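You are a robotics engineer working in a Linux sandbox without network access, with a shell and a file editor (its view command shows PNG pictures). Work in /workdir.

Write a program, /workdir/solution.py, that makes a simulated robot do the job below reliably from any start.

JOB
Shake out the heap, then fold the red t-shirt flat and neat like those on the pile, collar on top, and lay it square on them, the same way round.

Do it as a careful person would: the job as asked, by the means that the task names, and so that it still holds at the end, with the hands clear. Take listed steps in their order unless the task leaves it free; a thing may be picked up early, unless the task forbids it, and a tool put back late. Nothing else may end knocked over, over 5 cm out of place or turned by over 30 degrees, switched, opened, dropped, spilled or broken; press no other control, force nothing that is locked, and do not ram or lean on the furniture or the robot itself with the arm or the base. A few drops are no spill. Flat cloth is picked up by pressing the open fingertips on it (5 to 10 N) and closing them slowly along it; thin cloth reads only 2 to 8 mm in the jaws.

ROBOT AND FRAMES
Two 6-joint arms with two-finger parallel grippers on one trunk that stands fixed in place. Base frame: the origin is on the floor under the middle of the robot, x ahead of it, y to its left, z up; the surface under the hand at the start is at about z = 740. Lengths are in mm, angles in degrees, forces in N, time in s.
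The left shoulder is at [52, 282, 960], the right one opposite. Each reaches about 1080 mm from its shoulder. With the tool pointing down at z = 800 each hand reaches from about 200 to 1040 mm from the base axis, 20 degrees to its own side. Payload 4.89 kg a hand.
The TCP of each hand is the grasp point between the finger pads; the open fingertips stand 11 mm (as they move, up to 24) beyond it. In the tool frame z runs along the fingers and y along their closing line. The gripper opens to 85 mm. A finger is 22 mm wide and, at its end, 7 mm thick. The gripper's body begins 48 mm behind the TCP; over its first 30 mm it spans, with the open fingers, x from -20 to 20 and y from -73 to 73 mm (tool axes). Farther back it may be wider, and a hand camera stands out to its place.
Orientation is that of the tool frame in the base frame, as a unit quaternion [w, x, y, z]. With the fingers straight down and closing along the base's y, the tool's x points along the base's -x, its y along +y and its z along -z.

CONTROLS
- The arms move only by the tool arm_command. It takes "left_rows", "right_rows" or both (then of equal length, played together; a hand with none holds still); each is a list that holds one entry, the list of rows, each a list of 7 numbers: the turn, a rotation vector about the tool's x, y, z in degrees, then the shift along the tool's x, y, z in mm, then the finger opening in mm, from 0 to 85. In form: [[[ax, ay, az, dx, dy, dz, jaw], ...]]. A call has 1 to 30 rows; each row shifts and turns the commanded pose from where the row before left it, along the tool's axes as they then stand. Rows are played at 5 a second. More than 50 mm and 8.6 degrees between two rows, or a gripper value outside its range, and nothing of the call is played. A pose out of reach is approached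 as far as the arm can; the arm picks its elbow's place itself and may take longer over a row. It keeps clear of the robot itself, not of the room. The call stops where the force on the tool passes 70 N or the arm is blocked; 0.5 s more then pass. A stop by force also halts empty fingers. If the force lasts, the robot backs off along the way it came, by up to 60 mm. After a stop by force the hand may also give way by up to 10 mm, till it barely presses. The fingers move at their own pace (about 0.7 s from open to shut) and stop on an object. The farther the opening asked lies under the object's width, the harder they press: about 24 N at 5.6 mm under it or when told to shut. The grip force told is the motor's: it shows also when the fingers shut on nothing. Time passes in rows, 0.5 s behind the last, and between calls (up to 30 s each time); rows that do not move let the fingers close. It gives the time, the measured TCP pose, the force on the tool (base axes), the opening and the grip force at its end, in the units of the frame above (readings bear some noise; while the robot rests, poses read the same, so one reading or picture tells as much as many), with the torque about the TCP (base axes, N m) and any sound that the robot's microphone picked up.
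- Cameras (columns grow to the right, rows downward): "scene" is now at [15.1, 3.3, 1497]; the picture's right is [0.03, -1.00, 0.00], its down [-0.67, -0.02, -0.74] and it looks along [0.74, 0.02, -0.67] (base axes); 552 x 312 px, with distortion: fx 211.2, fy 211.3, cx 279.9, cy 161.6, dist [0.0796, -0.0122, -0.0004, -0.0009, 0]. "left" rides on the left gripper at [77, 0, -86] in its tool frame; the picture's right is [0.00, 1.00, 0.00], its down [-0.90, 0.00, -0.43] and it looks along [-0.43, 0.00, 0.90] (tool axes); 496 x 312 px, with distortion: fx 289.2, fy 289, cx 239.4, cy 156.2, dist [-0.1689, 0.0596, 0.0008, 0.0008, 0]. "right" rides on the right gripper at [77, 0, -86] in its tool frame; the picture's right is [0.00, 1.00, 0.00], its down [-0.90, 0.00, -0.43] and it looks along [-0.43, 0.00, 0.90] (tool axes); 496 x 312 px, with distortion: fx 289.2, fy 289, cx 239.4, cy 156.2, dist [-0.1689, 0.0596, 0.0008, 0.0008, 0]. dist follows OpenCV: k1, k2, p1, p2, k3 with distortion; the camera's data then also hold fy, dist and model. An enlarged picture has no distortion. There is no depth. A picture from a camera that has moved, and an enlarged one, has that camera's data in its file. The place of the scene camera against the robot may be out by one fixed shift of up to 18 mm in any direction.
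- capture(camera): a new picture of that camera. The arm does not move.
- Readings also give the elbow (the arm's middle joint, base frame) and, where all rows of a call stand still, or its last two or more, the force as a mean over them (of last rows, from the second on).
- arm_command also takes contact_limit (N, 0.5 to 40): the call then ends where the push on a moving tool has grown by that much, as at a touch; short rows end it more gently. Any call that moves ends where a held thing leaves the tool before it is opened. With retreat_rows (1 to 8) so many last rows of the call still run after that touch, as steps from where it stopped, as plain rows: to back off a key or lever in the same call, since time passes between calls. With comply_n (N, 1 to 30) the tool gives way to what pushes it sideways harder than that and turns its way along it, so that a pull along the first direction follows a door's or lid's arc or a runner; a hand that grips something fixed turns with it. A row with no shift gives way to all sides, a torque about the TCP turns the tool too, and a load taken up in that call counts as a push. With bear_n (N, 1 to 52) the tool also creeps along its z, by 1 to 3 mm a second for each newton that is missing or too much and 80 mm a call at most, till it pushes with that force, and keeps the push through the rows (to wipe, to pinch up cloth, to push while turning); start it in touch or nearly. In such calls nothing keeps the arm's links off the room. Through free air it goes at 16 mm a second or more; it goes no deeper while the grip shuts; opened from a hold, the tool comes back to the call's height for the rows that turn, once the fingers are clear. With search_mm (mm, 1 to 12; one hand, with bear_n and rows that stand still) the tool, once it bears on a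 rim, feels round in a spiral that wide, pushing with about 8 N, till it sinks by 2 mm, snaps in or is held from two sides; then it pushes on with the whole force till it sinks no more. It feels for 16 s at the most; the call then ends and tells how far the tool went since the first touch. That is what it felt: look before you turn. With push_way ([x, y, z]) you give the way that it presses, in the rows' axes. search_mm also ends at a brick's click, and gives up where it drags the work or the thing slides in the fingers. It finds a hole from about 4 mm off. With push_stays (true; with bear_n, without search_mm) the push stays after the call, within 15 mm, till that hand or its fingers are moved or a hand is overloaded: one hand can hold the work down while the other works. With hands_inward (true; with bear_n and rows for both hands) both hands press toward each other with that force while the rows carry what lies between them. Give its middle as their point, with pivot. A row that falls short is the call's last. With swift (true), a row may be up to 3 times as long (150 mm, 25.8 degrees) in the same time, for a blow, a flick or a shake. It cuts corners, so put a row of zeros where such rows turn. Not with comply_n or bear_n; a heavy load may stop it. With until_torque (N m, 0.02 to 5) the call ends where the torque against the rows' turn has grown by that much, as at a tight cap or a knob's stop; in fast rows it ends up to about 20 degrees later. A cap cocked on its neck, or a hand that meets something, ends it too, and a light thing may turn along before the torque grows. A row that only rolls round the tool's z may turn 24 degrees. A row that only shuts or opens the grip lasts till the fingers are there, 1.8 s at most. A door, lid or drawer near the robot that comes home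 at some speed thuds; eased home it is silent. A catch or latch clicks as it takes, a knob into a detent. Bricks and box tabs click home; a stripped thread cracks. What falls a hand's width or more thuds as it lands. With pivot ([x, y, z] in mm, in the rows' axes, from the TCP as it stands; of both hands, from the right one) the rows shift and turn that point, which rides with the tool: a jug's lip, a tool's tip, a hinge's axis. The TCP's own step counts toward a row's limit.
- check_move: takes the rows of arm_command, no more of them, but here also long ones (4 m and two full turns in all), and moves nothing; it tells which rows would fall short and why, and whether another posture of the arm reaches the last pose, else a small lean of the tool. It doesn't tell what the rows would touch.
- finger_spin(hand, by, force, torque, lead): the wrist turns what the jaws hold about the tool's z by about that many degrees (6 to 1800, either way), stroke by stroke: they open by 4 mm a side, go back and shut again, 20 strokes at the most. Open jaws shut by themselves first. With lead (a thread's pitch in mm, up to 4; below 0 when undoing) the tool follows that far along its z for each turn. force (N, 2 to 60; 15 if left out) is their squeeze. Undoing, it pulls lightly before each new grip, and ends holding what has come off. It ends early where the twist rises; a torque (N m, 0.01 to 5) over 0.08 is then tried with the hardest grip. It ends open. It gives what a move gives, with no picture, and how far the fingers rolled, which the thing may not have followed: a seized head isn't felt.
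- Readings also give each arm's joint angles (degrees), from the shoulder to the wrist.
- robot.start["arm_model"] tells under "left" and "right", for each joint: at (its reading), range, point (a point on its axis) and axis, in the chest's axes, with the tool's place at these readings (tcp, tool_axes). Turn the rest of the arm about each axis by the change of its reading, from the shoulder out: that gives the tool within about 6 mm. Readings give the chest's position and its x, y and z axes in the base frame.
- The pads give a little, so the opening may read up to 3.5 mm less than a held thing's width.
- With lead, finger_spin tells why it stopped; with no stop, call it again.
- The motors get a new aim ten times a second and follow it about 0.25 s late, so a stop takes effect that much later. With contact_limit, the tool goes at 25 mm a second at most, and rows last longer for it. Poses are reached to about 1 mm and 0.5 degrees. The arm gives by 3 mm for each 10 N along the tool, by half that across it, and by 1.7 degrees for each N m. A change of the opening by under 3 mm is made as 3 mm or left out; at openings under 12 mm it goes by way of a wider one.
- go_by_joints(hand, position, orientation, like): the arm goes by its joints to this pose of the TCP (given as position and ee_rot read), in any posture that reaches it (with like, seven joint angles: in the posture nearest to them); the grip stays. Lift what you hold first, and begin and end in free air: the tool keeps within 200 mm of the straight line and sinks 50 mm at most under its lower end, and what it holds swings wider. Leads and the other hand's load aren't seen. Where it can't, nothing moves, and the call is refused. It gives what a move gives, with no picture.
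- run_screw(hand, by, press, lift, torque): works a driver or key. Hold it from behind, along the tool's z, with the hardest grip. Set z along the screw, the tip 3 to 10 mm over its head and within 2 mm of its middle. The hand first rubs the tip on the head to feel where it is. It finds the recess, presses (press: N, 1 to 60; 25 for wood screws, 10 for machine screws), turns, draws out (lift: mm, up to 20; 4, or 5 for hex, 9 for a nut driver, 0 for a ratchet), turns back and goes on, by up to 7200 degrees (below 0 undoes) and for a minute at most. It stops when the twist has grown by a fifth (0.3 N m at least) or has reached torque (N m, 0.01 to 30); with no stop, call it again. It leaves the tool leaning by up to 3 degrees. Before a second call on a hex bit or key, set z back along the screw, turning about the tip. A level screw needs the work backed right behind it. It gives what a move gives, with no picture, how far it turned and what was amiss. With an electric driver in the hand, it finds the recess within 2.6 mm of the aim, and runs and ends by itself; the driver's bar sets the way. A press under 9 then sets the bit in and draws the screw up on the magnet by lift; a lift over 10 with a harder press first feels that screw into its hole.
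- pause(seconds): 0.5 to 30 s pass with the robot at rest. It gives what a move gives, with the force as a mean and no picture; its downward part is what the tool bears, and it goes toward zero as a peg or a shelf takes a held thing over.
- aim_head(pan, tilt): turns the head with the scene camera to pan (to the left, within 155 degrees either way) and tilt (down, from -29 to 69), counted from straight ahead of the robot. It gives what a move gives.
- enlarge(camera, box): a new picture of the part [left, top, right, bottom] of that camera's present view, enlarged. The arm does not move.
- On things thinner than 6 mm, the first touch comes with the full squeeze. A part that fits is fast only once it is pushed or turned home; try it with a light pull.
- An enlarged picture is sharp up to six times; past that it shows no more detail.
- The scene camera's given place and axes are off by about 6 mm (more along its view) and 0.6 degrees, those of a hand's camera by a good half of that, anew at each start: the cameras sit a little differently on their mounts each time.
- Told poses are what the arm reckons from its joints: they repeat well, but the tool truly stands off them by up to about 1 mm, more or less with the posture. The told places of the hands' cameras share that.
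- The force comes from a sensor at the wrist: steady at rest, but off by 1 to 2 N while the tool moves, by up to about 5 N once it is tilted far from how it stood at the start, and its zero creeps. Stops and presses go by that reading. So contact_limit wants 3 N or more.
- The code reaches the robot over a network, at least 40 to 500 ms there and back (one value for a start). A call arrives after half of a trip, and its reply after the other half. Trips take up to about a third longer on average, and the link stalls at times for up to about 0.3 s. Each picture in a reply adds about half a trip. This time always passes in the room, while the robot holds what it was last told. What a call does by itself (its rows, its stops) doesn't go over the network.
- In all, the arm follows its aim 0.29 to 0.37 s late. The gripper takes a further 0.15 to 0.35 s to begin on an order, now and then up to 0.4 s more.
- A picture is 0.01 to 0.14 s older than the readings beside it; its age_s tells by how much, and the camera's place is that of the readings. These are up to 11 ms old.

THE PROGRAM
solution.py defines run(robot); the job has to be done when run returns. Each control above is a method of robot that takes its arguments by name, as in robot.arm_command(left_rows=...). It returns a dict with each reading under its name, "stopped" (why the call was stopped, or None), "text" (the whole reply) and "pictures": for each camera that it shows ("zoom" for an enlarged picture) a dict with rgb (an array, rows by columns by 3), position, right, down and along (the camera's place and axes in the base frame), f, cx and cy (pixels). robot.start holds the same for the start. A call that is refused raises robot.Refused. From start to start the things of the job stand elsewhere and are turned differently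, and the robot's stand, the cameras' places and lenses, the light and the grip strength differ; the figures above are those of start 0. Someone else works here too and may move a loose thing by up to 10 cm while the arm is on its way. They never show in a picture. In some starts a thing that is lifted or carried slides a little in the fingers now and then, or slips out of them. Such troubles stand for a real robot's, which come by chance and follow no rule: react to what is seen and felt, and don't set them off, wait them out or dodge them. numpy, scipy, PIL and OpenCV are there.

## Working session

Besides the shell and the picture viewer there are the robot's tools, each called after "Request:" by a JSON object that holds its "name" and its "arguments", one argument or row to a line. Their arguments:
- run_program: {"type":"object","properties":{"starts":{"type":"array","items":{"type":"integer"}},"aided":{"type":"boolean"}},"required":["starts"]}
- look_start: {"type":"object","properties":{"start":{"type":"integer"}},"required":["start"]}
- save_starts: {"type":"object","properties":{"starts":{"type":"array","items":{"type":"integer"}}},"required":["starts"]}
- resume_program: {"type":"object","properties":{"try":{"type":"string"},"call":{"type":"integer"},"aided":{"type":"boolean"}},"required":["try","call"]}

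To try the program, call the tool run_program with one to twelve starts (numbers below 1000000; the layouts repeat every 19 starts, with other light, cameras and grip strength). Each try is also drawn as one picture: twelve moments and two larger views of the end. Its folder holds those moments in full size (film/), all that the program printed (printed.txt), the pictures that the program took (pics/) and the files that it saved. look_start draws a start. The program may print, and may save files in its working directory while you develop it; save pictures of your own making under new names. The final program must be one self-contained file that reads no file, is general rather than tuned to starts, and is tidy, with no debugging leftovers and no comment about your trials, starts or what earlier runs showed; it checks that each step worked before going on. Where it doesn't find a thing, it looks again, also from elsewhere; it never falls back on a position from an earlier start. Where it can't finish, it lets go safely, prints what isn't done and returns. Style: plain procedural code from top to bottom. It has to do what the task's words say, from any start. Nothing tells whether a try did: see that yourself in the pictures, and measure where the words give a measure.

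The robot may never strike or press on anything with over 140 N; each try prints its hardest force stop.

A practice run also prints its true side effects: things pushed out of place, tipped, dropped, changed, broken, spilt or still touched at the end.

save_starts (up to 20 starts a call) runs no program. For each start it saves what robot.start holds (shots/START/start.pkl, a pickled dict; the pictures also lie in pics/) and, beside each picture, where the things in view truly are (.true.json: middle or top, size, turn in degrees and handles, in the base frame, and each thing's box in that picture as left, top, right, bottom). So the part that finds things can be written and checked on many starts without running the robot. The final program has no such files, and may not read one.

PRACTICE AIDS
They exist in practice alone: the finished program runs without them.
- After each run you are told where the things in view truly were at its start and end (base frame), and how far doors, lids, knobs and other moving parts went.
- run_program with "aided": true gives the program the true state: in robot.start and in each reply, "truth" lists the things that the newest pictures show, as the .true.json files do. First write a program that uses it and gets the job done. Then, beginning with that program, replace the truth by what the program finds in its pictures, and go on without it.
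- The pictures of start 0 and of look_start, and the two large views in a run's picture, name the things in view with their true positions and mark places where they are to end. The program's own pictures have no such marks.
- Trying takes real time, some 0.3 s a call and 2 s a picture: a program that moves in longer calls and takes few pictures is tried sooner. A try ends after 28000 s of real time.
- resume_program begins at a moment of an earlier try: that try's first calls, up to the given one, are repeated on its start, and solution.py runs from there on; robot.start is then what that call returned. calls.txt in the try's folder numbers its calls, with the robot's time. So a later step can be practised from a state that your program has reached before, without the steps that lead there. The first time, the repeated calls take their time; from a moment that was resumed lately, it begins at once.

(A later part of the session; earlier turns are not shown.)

View /workdir/v/b.png

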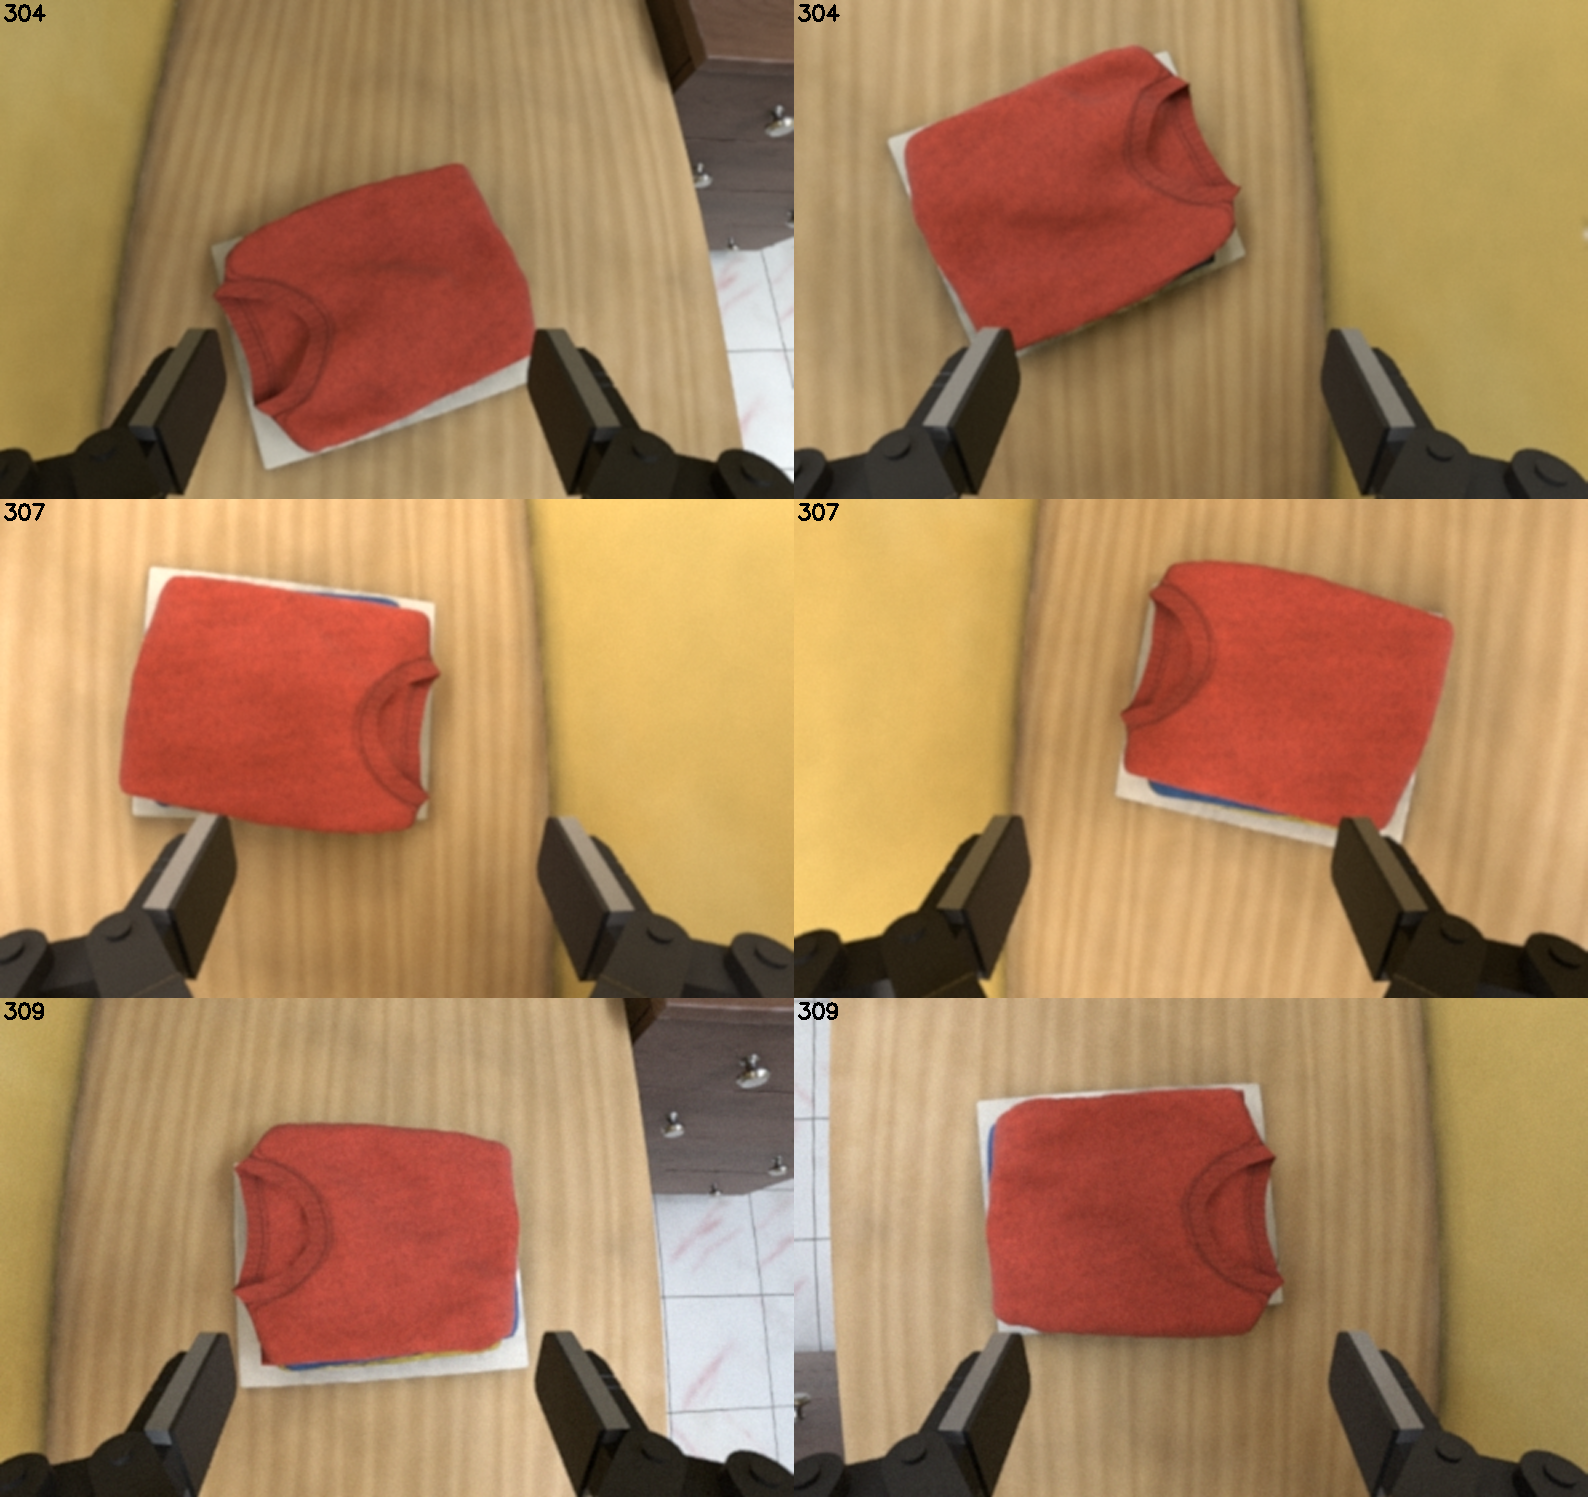

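View /workdir/runs/035_start306/film.png

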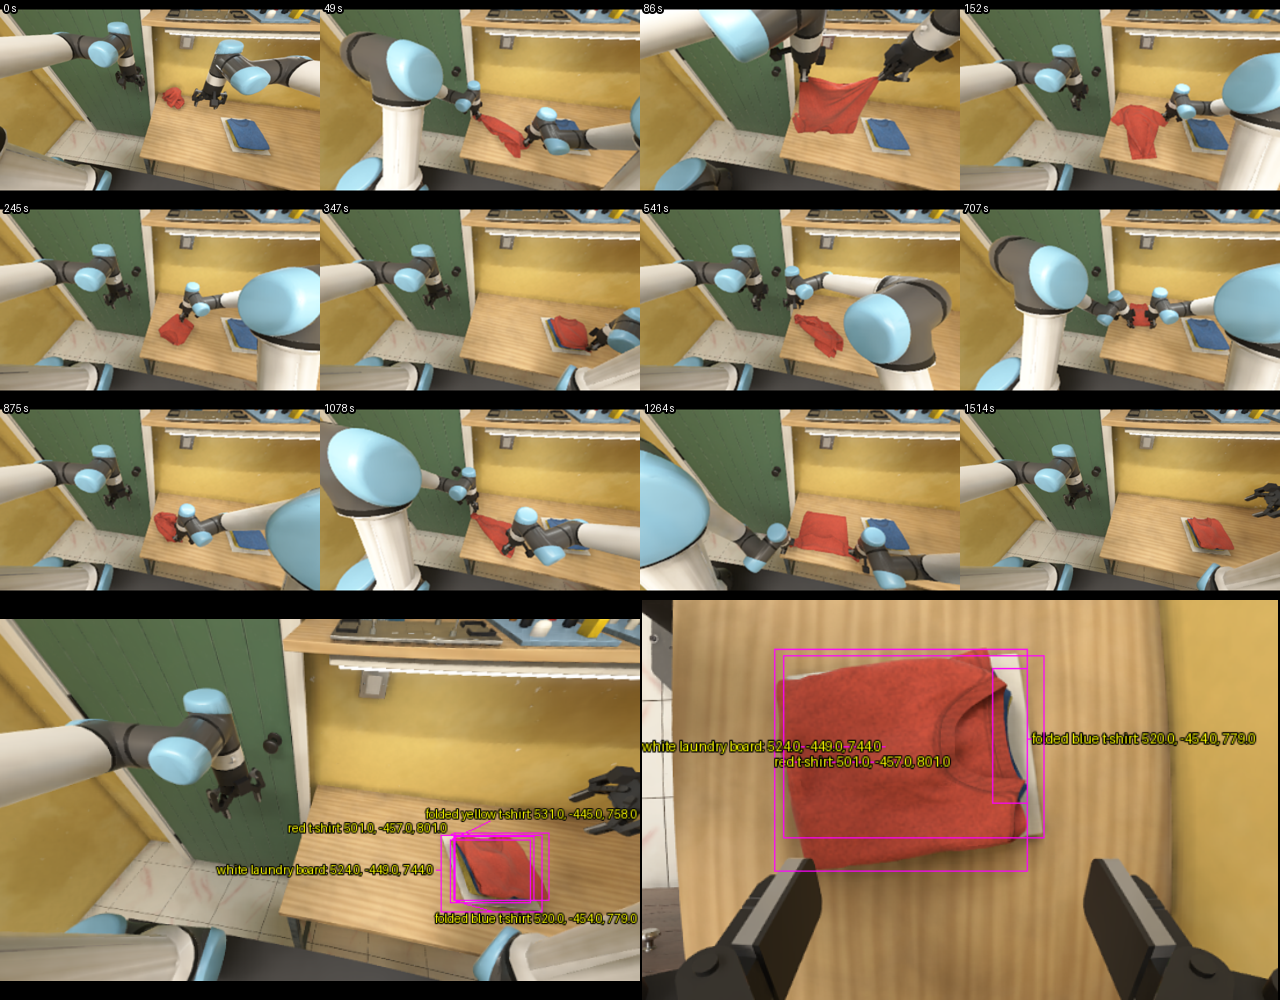

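View /workdir/runs/035_start302/film.png

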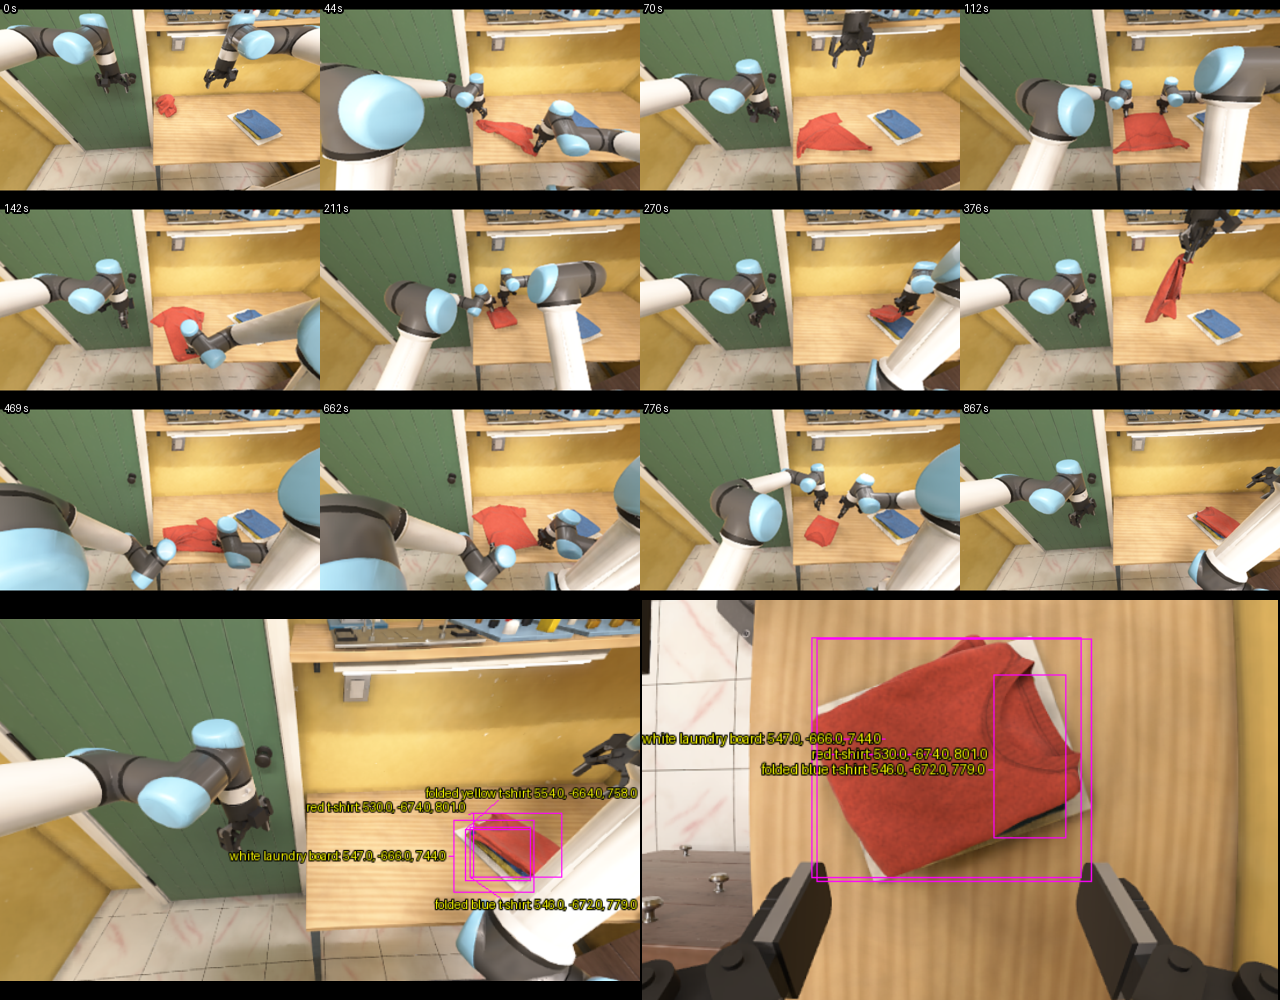

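```bash
cd /workdir; sed -n 1,520p solution.py
```

```text
"""Shakes out the red t-shirt, folds it and lays it on the pile.

Places are in the table's frame: its origin is the near left corner of the top, its axes are the
base's. A hand's pose is [x, y, z, yaw, lean x, lean y, jaw]: the point where the shut fingertips
meet, the turn about the vertical, the way and angle by which the fingers lean, and the opening.
"""
import cv2
import numpy as np
from scipy.spatial.transform import Rotation

HANDS = ("left", "right")
SIDE = {"left": 1.0, "right": -1.0}
UP = np.array([0.0, 0.0, 1.0])
TABLE_HEIGHT = 740.0
TIP = 24.0

# What stands round the table, as boxes: low corner, high corner, distance to keep.
ROOM = [
    ((0, -1400, -40), (596, 0, 0), 6),  # table top
    ((596, -2000, -800), (900, 10, 1500), 20),  # wall
    ((296, -1400, 605), (596, 5, 900), 25),  # shelf
    ((314, -900, 565), (351, -85, 605), 20),  # lamp
    ((466, -70, 500), (596, -46, 605), 10),  # left bracket
    ((466, -670, 500), (596, -645, 605), 10),  # right bracket
    ((574, -235, 410), (596, -145, 495), 15),  # light switch
    ((484, 10, -800), (900, 1000, 1500), 25),  # door and its frame
    ((411, 103, 250), (486, 161, 310), 25),  # door knob
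]
# The hand as balls in the tool frame (x, y, z, radius), and the radii of the arm's balls.
HAND_BALLS = np.array([
    [0, 48, -63, 25], [0, -48, -63, 25], [0, 0, -90, 40], [0, 0, -140, 42], [0, 0, -190, 42],
    [0, 0, -262, 44], [77, 0, -90, 27], [-52, 0, -115, 27]], float)
RADII = np.r_[HAND_BALLS[:, 3], [44, 44, 44, 46, 46, 44, 44, 46, 58, 58]]
ARM_GAPS = np.float32(np.r_[RADII, 62, 54, 54, 54] + np.r_[[6] * 3, [16] * 3, 6, 6, [16] * 14])
TILTS = np.array([(x, y) for x in range(-72, 73, 9) for y in range(-72, 73, 9)
                  if np.hypot(x, y) <= 72], float)

world = {}


class Setback(Exception):
    """A step didn't work; the hands let go and the program looks again."""


# ---------------------------------------------------------------- geometry

def unit(angle):
    return np.array([np.cos(np.radians(angle)), np.sin(np.radians(angle))])


def bearing(way):
    return np.degrees(np.arctan2(way[1], way[0]))


def wrap(angle):
    return (angle + 180) % 360 - 180


def length(vectors):
    return np.linalg.norm(vectors, axis=-1)


def into(frame, points):
    """How far the points lie along the frame's heading and to the left of it."""
    return (points - frame["middle"]) @ unit(frame["heading"]), (points - frame["middle"]) @ unit(frame["heading"] + 90)


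def out_of(frame, along, side):
    return frame["middle"] + along * unit(frame["heading"]) + side * unit(frame["heading"] + 90)


def orientation(poses):
    poses = np.reshape(poses, (-1, 7))
    zero = np.zeros(len(poses))
    tilt = Rotation.from_rotvec(np.c_[poses[:, 5], -poses[:, 4], zero], degrees=True)
    turn = Rotation.from_rotvec(np.c_[zero, zero, poses[:, 3]], degrees=True)
    return tilt * turn * Rotation.from_quat([0, 1, 0, 0])


def pose_of(hand):
    w, x, y, z = world["reading"][hand + "_ee_rot"]
    axes = Rotation.from_quat([x, y, z, w])
    along = axes.apply(UP)
    lean = unit(bearing(along)) * np.degrees(np.arccos(np.clip(-along[2], -1, 1)))
    upright = Rotation.from_rotvec([-lean[1], lean[0], 0], degrees=True) * axes
    tip = world["reading"][hand + "_position"] + along * TIP - world["corner"]
    return np.r_[tip, bearing(upright.apply([-1, 0, 0])), lean, world["jaw"][hand]]


def changed(pose, at=None, by=None, yaw=None, lean=None, jaw=None):
    pose = pose.copy()
    if at is not None:
        pose[:len(at)] = at
    if by is not None:
        pose[:len(by)] += by
    if yaw is not None:
        pose[3] = yaw
    if lean is not None:
        pose[4:6] = lean
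    if jaw is not None:
        pose[6] = jaw
    return pose


def shoulder(hand):
    return np.array([60.0, 420.0 * SIDE[hand], 960.0]) - world["corner"]


def arm_shape(hand, poses):
    """The middles of the balls that cover hand and arm, and by how much each pose is out of reach."""
    flat = np.reshape(poses, (-1, 7))
    axes = orientation(flat).as_matrix()
    along = axes[:, :, 2]
    tcp = flat[:, :3] - TIP * along
    wrist = tcp - 242 * along
    base = shoulder(hand)
    span = length((wrist - base)[:, :2])
    pan = np.arctan2(*(wrist - base).T[1::-1]) + SIDE[hand] * np.arcsin(133 / np.maximum(span, 134))
    ahead = np.c_[np.cos(pan), np.sin(pan), 0 * pan]
    aside = np.cross(UP, ahead)
    link = np.cross(along, aside)
    bend = np.maximum(length(link), 1e-6)
    link /= bend[:, None]
    knuckle = wrist - 100 * link
    cuff = knuckle + SIDE[hand] * 133 * aside
    out, rise = ((cuff - base) * ahead).sum(1), (cuff - base)[:, 2]
    stretch = np.hypot(out, rise)
    lift = np.arctan2(rise, out) + np.arccos(np.clip((26961 + stretch ** 2) / (850 * stretch), -1, 1))
    elbow = base + 425 * (np.cos(lift)[:, None] * ahead + np.sin(lift)[:, None] * UP)
    roll = np.degrees(np.arccos(np.clip(-(axes[:, :, 0] * link).sum(1), -1, 1)))
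    short = np.max([stretch - 795, 170 - stretch, 120 - out, 150 * (0.45 - bend), 3 * (roll - 165),
                    3 * (-SIDE[hand] * np.degrees(pan) - 66)], 0)
    arm = [wrist, knuckle, (knuckle + cuff) / 2, cuff + SIDE[hand] * 30 * aside]
    arm += [cuff + (elbow - cuff) * t for t in (0, 0.2, 0.45, 0.7, 1)]
    arm += [base + (elbow - base) * t - SIDE[hand] * offset * aside
            for t, offset in ((1, 147), (0, 158), (0.22, 138), (0.45, 138), (0.7, 138))]
    balls = np.concatenate([tcp[:, None] + np.einsum("nij,bj->nbi", axes, HAND_BALLS[:, :3]),
                            np.stack(arm, 1)], 1).astype(np.float32)
    shape = np.shape(poses)[:-1]
    return balls.reshape(shape + (-1, 3)), short.reshape(shape)


def trouble(hand, poses, other=None):
    """By how many mm each pose is out of reach or too near to the room, its own shoulder or the other arm."""
    balls, worst = arm_shape(hand, poses)
    own = length(balls[..., 4:9, None, :] - balls[..., None, 18:21, :]).min(-1)
    worst = np.maximum(worst, (RADII[4:9] + 105 - own).max(-1))
    outer = balls[..., :len(RADII), :]
    lowest, highest = outer.reshape(-1, 3).min(0) - 90, outer.reshape(-1, 3).max(0) + 90
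    for low, high, keep in world["boxes"]:
        if (lowest < high).all() and (highest > low).all():
            gaps = length(outer - np.clip(outer, np.float32(low), np.float32(high)))
            worst = np.maximum(worst, (RADII + keep - gaps).max(-1))
    if other is not None:
        others = arm_shape("right" if hand == "left" else "left", other)[0]
        squares = ((balls ** 2).sum(-1)[..., None] + (others ** 2).sum(-1)[..., None, :]
                   - 2 * balls @ np.swapaxes(others, -1, -2))
        gaps = (np.sqrt(np.maximum(squares, 0)) - ARM_GAPS).min(-1)
        worst = np.maximum(worst, (ARM_GAPS - gaps).max(-1))
    return np.maximum(worst, 0)


def lean_clear(hand, path, other, count):
    """Picks a lean at so many places of the path, keeping trouble, leans and their changes small."""
    knots = np.unique(np.linspace(0, len(path) - 1, count).round().astype(int))
    tries = np.repeat(path[knots, None], len(TILTS), 1)
    tries[..., 4:6] += TILTS
    bad = trouble(hand, tries, other[knots, None])
    away = (length(TILTS) / 30) ** 2
    cost = away + 3 * (bad > 0) + (bad / 3) ** 2
    cost[-1] += 4 * away
    jump = 0.5 * (length(TILTS[:, None] - TILTS) / 9) ** 2
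    total, links = np.where(away == 0, 0, np.inf), []
    for row, apart in zip(cost[1:], np.diff(knots)):
        sums = total + jump / apart
        links.append(sums.argmin(1))
        total = sums.min(1) + row
    picks = [total.argmin()]
    for link in links[::-1]:
        picks.insert(0, link[picks[0]])
    path = path.copy()
    for axis in (0, 1):
        path[:, 4 + axis] += np.interp(np.arange(len(path)), knots, TILTS[picks, axis])
    return path


def clear_path(hand, path, other):
    """The same way for the fingertips, with the hand leaning aside where the arm needs that."""
    if not trouble(hand, path[1:], other[1:]).any():
        return path
    smooth = lean_clear(hand, path, other, max(10, len(path) // 2))
    return smooth if trouble(hand, smooth[1:], other[1:]).max() < 6 else lean_clear(hand, path, other, len(path))


# ---------------------------------------------------------------- motion

def ask(control, **arguments):
    try:
        return getattr(world["robot"], control)(**arguments)
    except world["robot"].Refused as refusal:
        raise Setback("the robot refused a call: %s" % refusal)


def command(**arguments):
    world["reading"] = reading = ask("arm_command", **arguments)
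    return reading


def turns_and_shifts(path):
    axes = orientation(path)
    tcp = path[:, :3] - TIP * axes.apply(UP)
    return (axes[:-1].inv() * axes[1:]).as_rotvec(degrees=True), axes[:-1].inv().apply(np.diff(tcp, axis=0))


def rows_needed(path, step):
    turns, shifts = turns_and_shifts(path)
    return np.ceil(np.maximum(length(turns) / (step / 6), length(shifts) / step) - 1e-6).clip(1).astype(int)


def divided(path, counts):
    parts = [np.linspace(a, b, n + 1)[1:] for a, b, n in zip(path, path[1:], counts)]
    return np.concatenate([path[:1]] + parts)


def move(*legs, step=48.0, **options):
    """Moves through the legs. A leg tells for each hand what changes; it may set "rows" or "step"."""
    hands = [hand for hand in HANDS if any(hand in leg for leg in legs)]
    paths = {hand: [pose_of(hand)] for hand in HANDS}
    counts = []
    for leg in legs:
        for hand in HANDS:
            paths[hand].append(changed(paths[hand][-1], **leg.get(hand, {})))
        counts.append(max([leg.get("rows", 1)] + [
            rows_needed(np.array(paths[hand][-2:]), leg.get("step", step))[0] for hand in hands]))
    paths = {hand: divided(np.array(paths[hand]), counts) for hand in HANDS}
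    if world["boxes"]:
        pairs = [(hand, other) for hand in hands for other in HANDS if other != hand]
        for hand, other in pairs:
            paths[hand] = clear_path(hand, paths[hand], paths[other])
        for hand, other in pairs:
            bad = trouble(hand, paths[hand], paths[other])
            if bad.max() > max(15, bad[0] + 3):
                raise Setback("no clear way for the %s hand" % hand)
    if max(leg.get("step", step) for leg in legs) > 50:
        options["swift"] = True
    limit = 148 if options.get("swift") else 49
    counts = np.max([rows_needed(paths[hand], limit) for hand in hands], 0)
    rows = {}
    for hand in hands:
        path = divided(paths[hand], counts)
        rows[hand] = np.c_[(*turns_and_shifts(path), path[1:, 6].clip(0, 85))]
    for first in range(0, counts.sum(), 30):
        reading = command(**{hand + "_rows": [rows[hand][first:first + 30].tolist()] for hand in hands}, **options)
        for hand in hands:
            world["jaw"][hand] = rows[hand][first:first + 30][-1, 6]
        if reading["stopped"]:
            if "contact_limit" in options:
                break
            raise Setback("the arm was stopped: %s" % reading["stopped"])
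    if not {"contact_limit", "bear_n"} & set(options):
        for hand in hands:
            if length((pose_of(hand) - paths[hand][-1])[:3]) > 18:
                raise Setback("the %s hand didn't get to its place" % hand)


def attempt(*legs, **options):
    try:
        move(*legs, **options)
    except Setback:
        return False
    return True


def each(hands, **change):
    return {hand: change for hand in hands}


def right_to(at, z, **change):
    return {"right": dict(at=[*at, z], **change)}


def gap(hand):
    return world["reading"][hand + "_finger_gap"]


# ---------------------------------------------------------------- seeing

CELL = 2.0
PILE_TOP = 44.0
PACKET = 20.0
PACKET_TOP = 66.0
TABLE_GRID = np.stack(np.meshgrid(np.arange(-60, 620, CELL), np.arange(-1150, 60, CELL), indexing="ij"), -1)


def take_picture(camera, box=None):
    if box is None:
        reply = ask("capture", camera=camera)
    else:
        reply = ask("enlarge", camera=camera, box=[int(side) for side in box])
    picture = dict(reply["pictures"][camera if box is None else "zoom"])
    picture["position"] = picture["position"] - world["corner"]
    return picture


def project(picture, places, z):
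    offset = np.concatenate([places, np.full(np.shape(places)[:-1] + (1,), z)], -1) - picture["position"]
    depth = np.maximum(offset @ picture["along"], 1e-3)
    x, y = offset @ picture["right"] / depth, offset @ picture["down"] / depth
    k1, k2, p1, p2, _ = picture.get("dist", np.zeros(5))
    square = np.minimum(x * x + y * y, 2.0)
    gain = 1 + k1 * square + k2 * square ** 2
    x, y = (x * gain + 2 * p1 * x * y + p2 * (square + 2 * x * x),
            y * gain + 2 * p2 * x * y + p1 * (square + 2 * y * y))
    return np.stack([picture["f"] * x + picture["cx"], picture.get("fy", picture["f"]) * y + picture["cy"]], -1)


def top_view(picture, grid, z=3.0):
    """The logarithm of the colour at each place of the grid; black where the picture doesn't reach."""
    pixels = project(picture, grid, z).clip(-9, 9999).astype(np.float32)
    colour = cv2.GaussianBlur(picture["rgb"].astype(np.float32), (0, 0), 0.7)
    return np.log(cv2.remap(colour, pixels[..., 0], pixels[..., 1], cv2.INTER_LINEAR) + 6)


def patch(middle, heading, along, across, cell=CELL):
    """A grid round the middle; its first index runs along the heading, its second to the left."""
    a, b = np.meshgrid(np.arange(-along, along + 0.1, cell), np.arange(-across, across + 0.1, cell), indexing="ij")
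    return middle + a[..., None] * unit(heading) + b[..., None] * unit(heading + 90)


def largest(mask):
    mask = cv2.morphologyEx(mask.astype(np.uint8), cv2.MORPH_OPEN, np.ones((3, 3), np.uint8))
    outlines = cv2.findContours(mask, cv2.RETR_EXTERNAL, cv2.CHAIN_APPROX_NONE)[0]
    filled = np.zeros_like(mask)
    if outlines:
        cv2.drawContours(filled, [max(outlines, key=cv2.contourArea)], 0, 1, -1)
    return filled > 0


def red(view):
    """Splits red from the rest at a level that follows the picture's colour cast."""
    redness = view[..., 0] - view[..., 1]
    values = redness[(view[..., 0] > 4.2) & (redness > -0.1)]
    level = 0.52
    for _ in range(3):
        if min((values > level).sum(), (values < level).sum()) > 50:
            level = max(0.4, (np.median(values[values > level]) + np.median(values[values < level])) / 2)
    return (redness > level) & (view[..., 0] > 3.4)


def blue(view):
    return (view[..., 2] - view[..., 0] > 0.3) & (view[..., 2] > 4.0)


def check_seen(mask):
    if mask.sum() < 1000:
        raise Setback("the shirt isn't where it was expected")


def outline_of(mask, grid=TABLE_GRID):
    check_seen(mask)
    outline = max(cv2.findContours(mask.astype(np.uint8), cv2.RETR_EXTERNAL, cv2.CHAIN_APPROX_NONE)[0], key=len)
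    return grid[outline[:, 0, 1], outline[:, 0, 0]]


def table_corner(picture):
    """Where the warm, bright top ends toward the robot and to the left, or None."""
    xs, ys = np.arange(150, 620, CELL), np.arange(-450, 330, CELL)
    view = top_view(picture, np.stack(np.meshgrid(xs, ys, indexing="ij"), -1), 0.0)
    warmth = np.where(view[..., 0] > 2, view[..., 0] - view[..., 2] + 0.3 * view.mean(-1).clip(4.5, None), np.nan)
    rise = np.nan_to_num(cv2.filter2D(warmth, -1, np.array([[-1.0]] * 5 + [[0.0]] + [[1.0]] * 5) / 5))
    fall = np.nan_to_num(cv2.filter2D(warmth, -1, np.array([[1.0] * 5 + [0.0] + [-1.0] * 5]) / 5))
    fronts = np.median(rise[:150, 60:140], 1)
    near = fronts.argmax()
    sides = np.median(fall[near + 10:near + 80, 100:], 0)
    if min(fronts.max(), sides.max()) < 0.1:
        return None
    return np.array([xs[near], ys[sides.argmax() + 100], TABLE_HEIGHT])


def find_table():
    world.update(corner=TABLE_HEIGHT * UP, boxes=[])
    move({"left": dict(at=[400, max(pose_of("left")[1], 250)]),
          "right": dict(at=[380, min(pose_of("right")[1], -120)])}, step=70)
    for y in (-120, -240, -20):
        move({"right": dict(at=[350, y, 500], yaw=0, lean=[-8, 0], jaw=85)}, step=70)
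        corner = table_corner(take_picture("right"))
        if corner is not None:
            chest = (np.array([-200, -520, 0]) - corner, np.array([120, 520, 950]) - corner, 0)
            world.update(corner=corner, boxes=ROOM + [chest])
            return
    raise Setback("the table's edges weren't found")


def left_aside():
    return dict(at=[430 - world["corner"][0], min(330 - world["corner"][1], 120), 230], lean=[0, 0], jaw=85)


def look_at_table(y=-235):
    """Takes the hands out of the way and gives the picture and the shirt's shape on TABLE_GRID."""
    left, right = pose_of("left"), pose_of("right")
    legs = [{"left": left_aside(), "right": dict(at=[150, y, 500], yaw=0, lean=[-12, 0], jaw=85)}]
    if min(left[2], right[2]) < 150 or right[0] > 200:
        legs.insert(0, {"left": dict(at=[min(left[0], 250), min(left[1] + 80, 120), max(left[2], 170)]),
                        "right": dict(at=[min(right[0], 180), right[1], max(right[2], 220)], yaw=right[3] * 0.6)})
    move(*legs, step=85)
    picture = take_picture("right")
    return picture, largest(red(top_view(picture, TABLE_GRID)))


def find_shirt():
    for y in (-235, -620, -900):
        picture, shirt = look_at_table(y)
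        if shirt.sum() > 1000 and abs(TABLE_GRID[shirt][:, 1].mean() - y) < 270:
            return picture, shirt
    raise Setback("the red shirt isn't seen on the table")


def rectangle_of(outline, heading):
    """Middle, heading, length and width of a folded shirt that lies about along this heading."""
    frame = dict(middle=outline.mean(0), heading=heading)
    for _ in range(3):
        along, side = into(frame, outline)
        edges = [(np.abs(along) < 70) & (side * sign > 40) for sign in (1, -1)]
        if min(edge.sum() for edge in edges) < 20:
            raise Setback("a folded shirt isn't of the right shape")
        lines = [np.polyfit(along[edge], side[edge], 1) for edge in edges]
        slope, shift = np.mean(lines, 0)
        frame = dict(middle=out_of(frame, (along.max() + along.min()) / 2, shift), length=np.ptp(along),
                     heading=wrap(frame["heading"] + np.degrees(np.arctan(slope))), width=lines[0][1] - lines[1][1])
    return frame


def survey(colour, place, z):
    """Picture and outline of a folded shirt from above; two looks from opposite sides cancel the camera's error."""
    for _ in range(3):
        grid, pictures, middles = patch(place, 0, 220, 200), [], []
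        for yaw in sorted((90, -90), key=lambda yaw: abs(yaw - pose_of("right")[3])):
            move(right_to(place + 60 * unit(yaw), z + 215, yaw=yaw, lean=-25 * unit(yaw), jaw=85), step=85)
            pictures.append(take_picture("right"))
            shape = largest(colour(top_view(pictures[-1], grid, z)))
            check_seen(shape)
            middles.append(grid[shape].mean(0))
        aimed, place, error = place, np.mean(middles, 0), (middles[1] - middles[0]) / 2
        if length(error) < 14 and length(place - aimed) < 35:
            pictures[0]["position"][:2] += error
            pictures[1]["position"][:2] -= error
            # The fingers may hide a corner on their own side, so each look gives the other half.
            first, second = (colour(top_view(picture, grid, z)) for picture in pictures)
            return pictures[1], outline_of(largest(np.where((grid - place) @ unit(yaw) > 0, first, second)), grid)
    raise Setback("two looks at a folded shirt don't agree")


def find_pile():
    """Looks along the table for the pile and gives the place of its top shirt."""
    for y in (-680, -880, -480):
        move(right_to([130, y], 400, yaw=0, lean=[-8, 0], jaw=85), step=85)
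        top = largest(blue(top_view(take_picture("right"), TABLE_GRID, PILE_TOP)))
        if top.sum() > 5000:
            return TABLE_GRID[top].mean(0)
    raise Setback("the pile wasn't found")


def measure_pile(place):
    """The frame of the pile's top shirt; the notch of its collar gives the way round."""
    outline = survey(blue, place, PILE_TOP)[1]
    _, sides, angle = cv2.minAreaRect(outline.astype(np.float32))
    pile = rectangle_of(outline, angle + 90 * (sides[1] > sides[0]))
    along, side = into(pile, outline)
    notches = [(along * end).max() - np.median((along * end)[(np.abs(side) < 18) & (along * end > 0)])
               for end in (1, -1)]
    return dict(pile, heading=wrap(pile["heading"] + 180 * (notches[1] > notches[0])), widest=np.ptp(side))

# ---------------------------------------------------------------- taking and letting go

def spot(at, across=0.0, slack=90, jaw=40.0, height=5.0, closing=2, settling=3):
    """Where to pinch, the way along which the jaws close, and by how much that way may differ."""
    return dict(at=np.asarray(at, float), across=across, slack=slack, jaw=jaw, height=height,
                closing=closing, settling=settling)


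def pinch_pose(hand, where, other=None):
    """The most upright pose in reach that has both fingertips on the cloth, and how awkward it is."""
    turn, flip, lean = (a.ravel() for a in np.meshgrid(
        np.arange(-where["slack"], where["slack"] + 1, 15), (-90, 90), np.arange(-36, 37, 6)))
    yaw = wrap(where["across"] + turn + flip)
    sunk = np.interp(where["jaw"], [20, 40, 60, 85], [0, 2, 5.6, 13])
    poses = np.zeros((len(yaw), 7))
    poses[:, :2] = where["at"] + (unit(yaw) * sunk * np.sin(np.radians(lean))).T
    poses[:, 2] = where["height"] + 11 * np.abs(np.sin(np.radians(lean))) - sunk * np.cos(np.radians(lean))
    poses[:, 3], poses[:, 4:6], poses[:, 6] = yaw, (unit(yaw) * lean).T, where["jaw"]
    bad = trouble(hand, poses, other) + 0.3 * trouble(hand, poses + [0, 0, 80, 0, 0, 0, 0])
    cost = bad + (lean / 20) ** 2 + ((yaw + 40 * SIDE[hand]) / 70) ** 2 + (turn / (where["slack"] + 1)) ** 4
    return poses[cost.argmin()], cost.min()


def shift_between(before, now, where):
    """How far the cloth round this place lies, in the new picture, from where the old one showed it."""
    old = red(top_view(before, patch(where["at"], 0, 90, 90), where["height"]))[23:-23, 23:-23]
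    view = top_view(now, patch(where["at"], 0, 74, 74), where["height"])
    new = red(view)
    clear = new | blue(view) | (view[..., 0] > 4.4)
    wrong = (cv2.matchTemplate(np.float32(new), np.float32(~old), cv2.TM_CCORR)
             + cv2.matchTemplate(np.float32(clear & ~new), np.float32(old), cv2.TM_CCORR)) / old.size
    shifts = patch(np.zeros(2), 0, 30, 30)
    best = np.unravel_index((wrong + 0.02 * (length(shifts) / 15) ** 2).argmin(), wrong.shape)
    if wrong[best] > 0.2 or length(shifts[best]) > 27:
        raise Setback("the shirt has moved")
    return shifts[best]


def pinch(picture, spots):
    """Goes over the spots, looks again from there, presses the open fingertips on and closes them."""
    poses = {}
    for hand in sorted(spots, reverse=True):
        poses[hand] = pinch_pose(hand, spots[hand], poses.get("right"))[0]
    lowered, over = {}, {}
    for hand, pose in poses.items():
        now = pose_of(hand)
        lowered[hand] = dict(at=[min(now[0], 190), (now[1] + pose[1]) / 2, min(now[2], 240)],
                             yaw=(now[3] + pose[3]) / 2)
```

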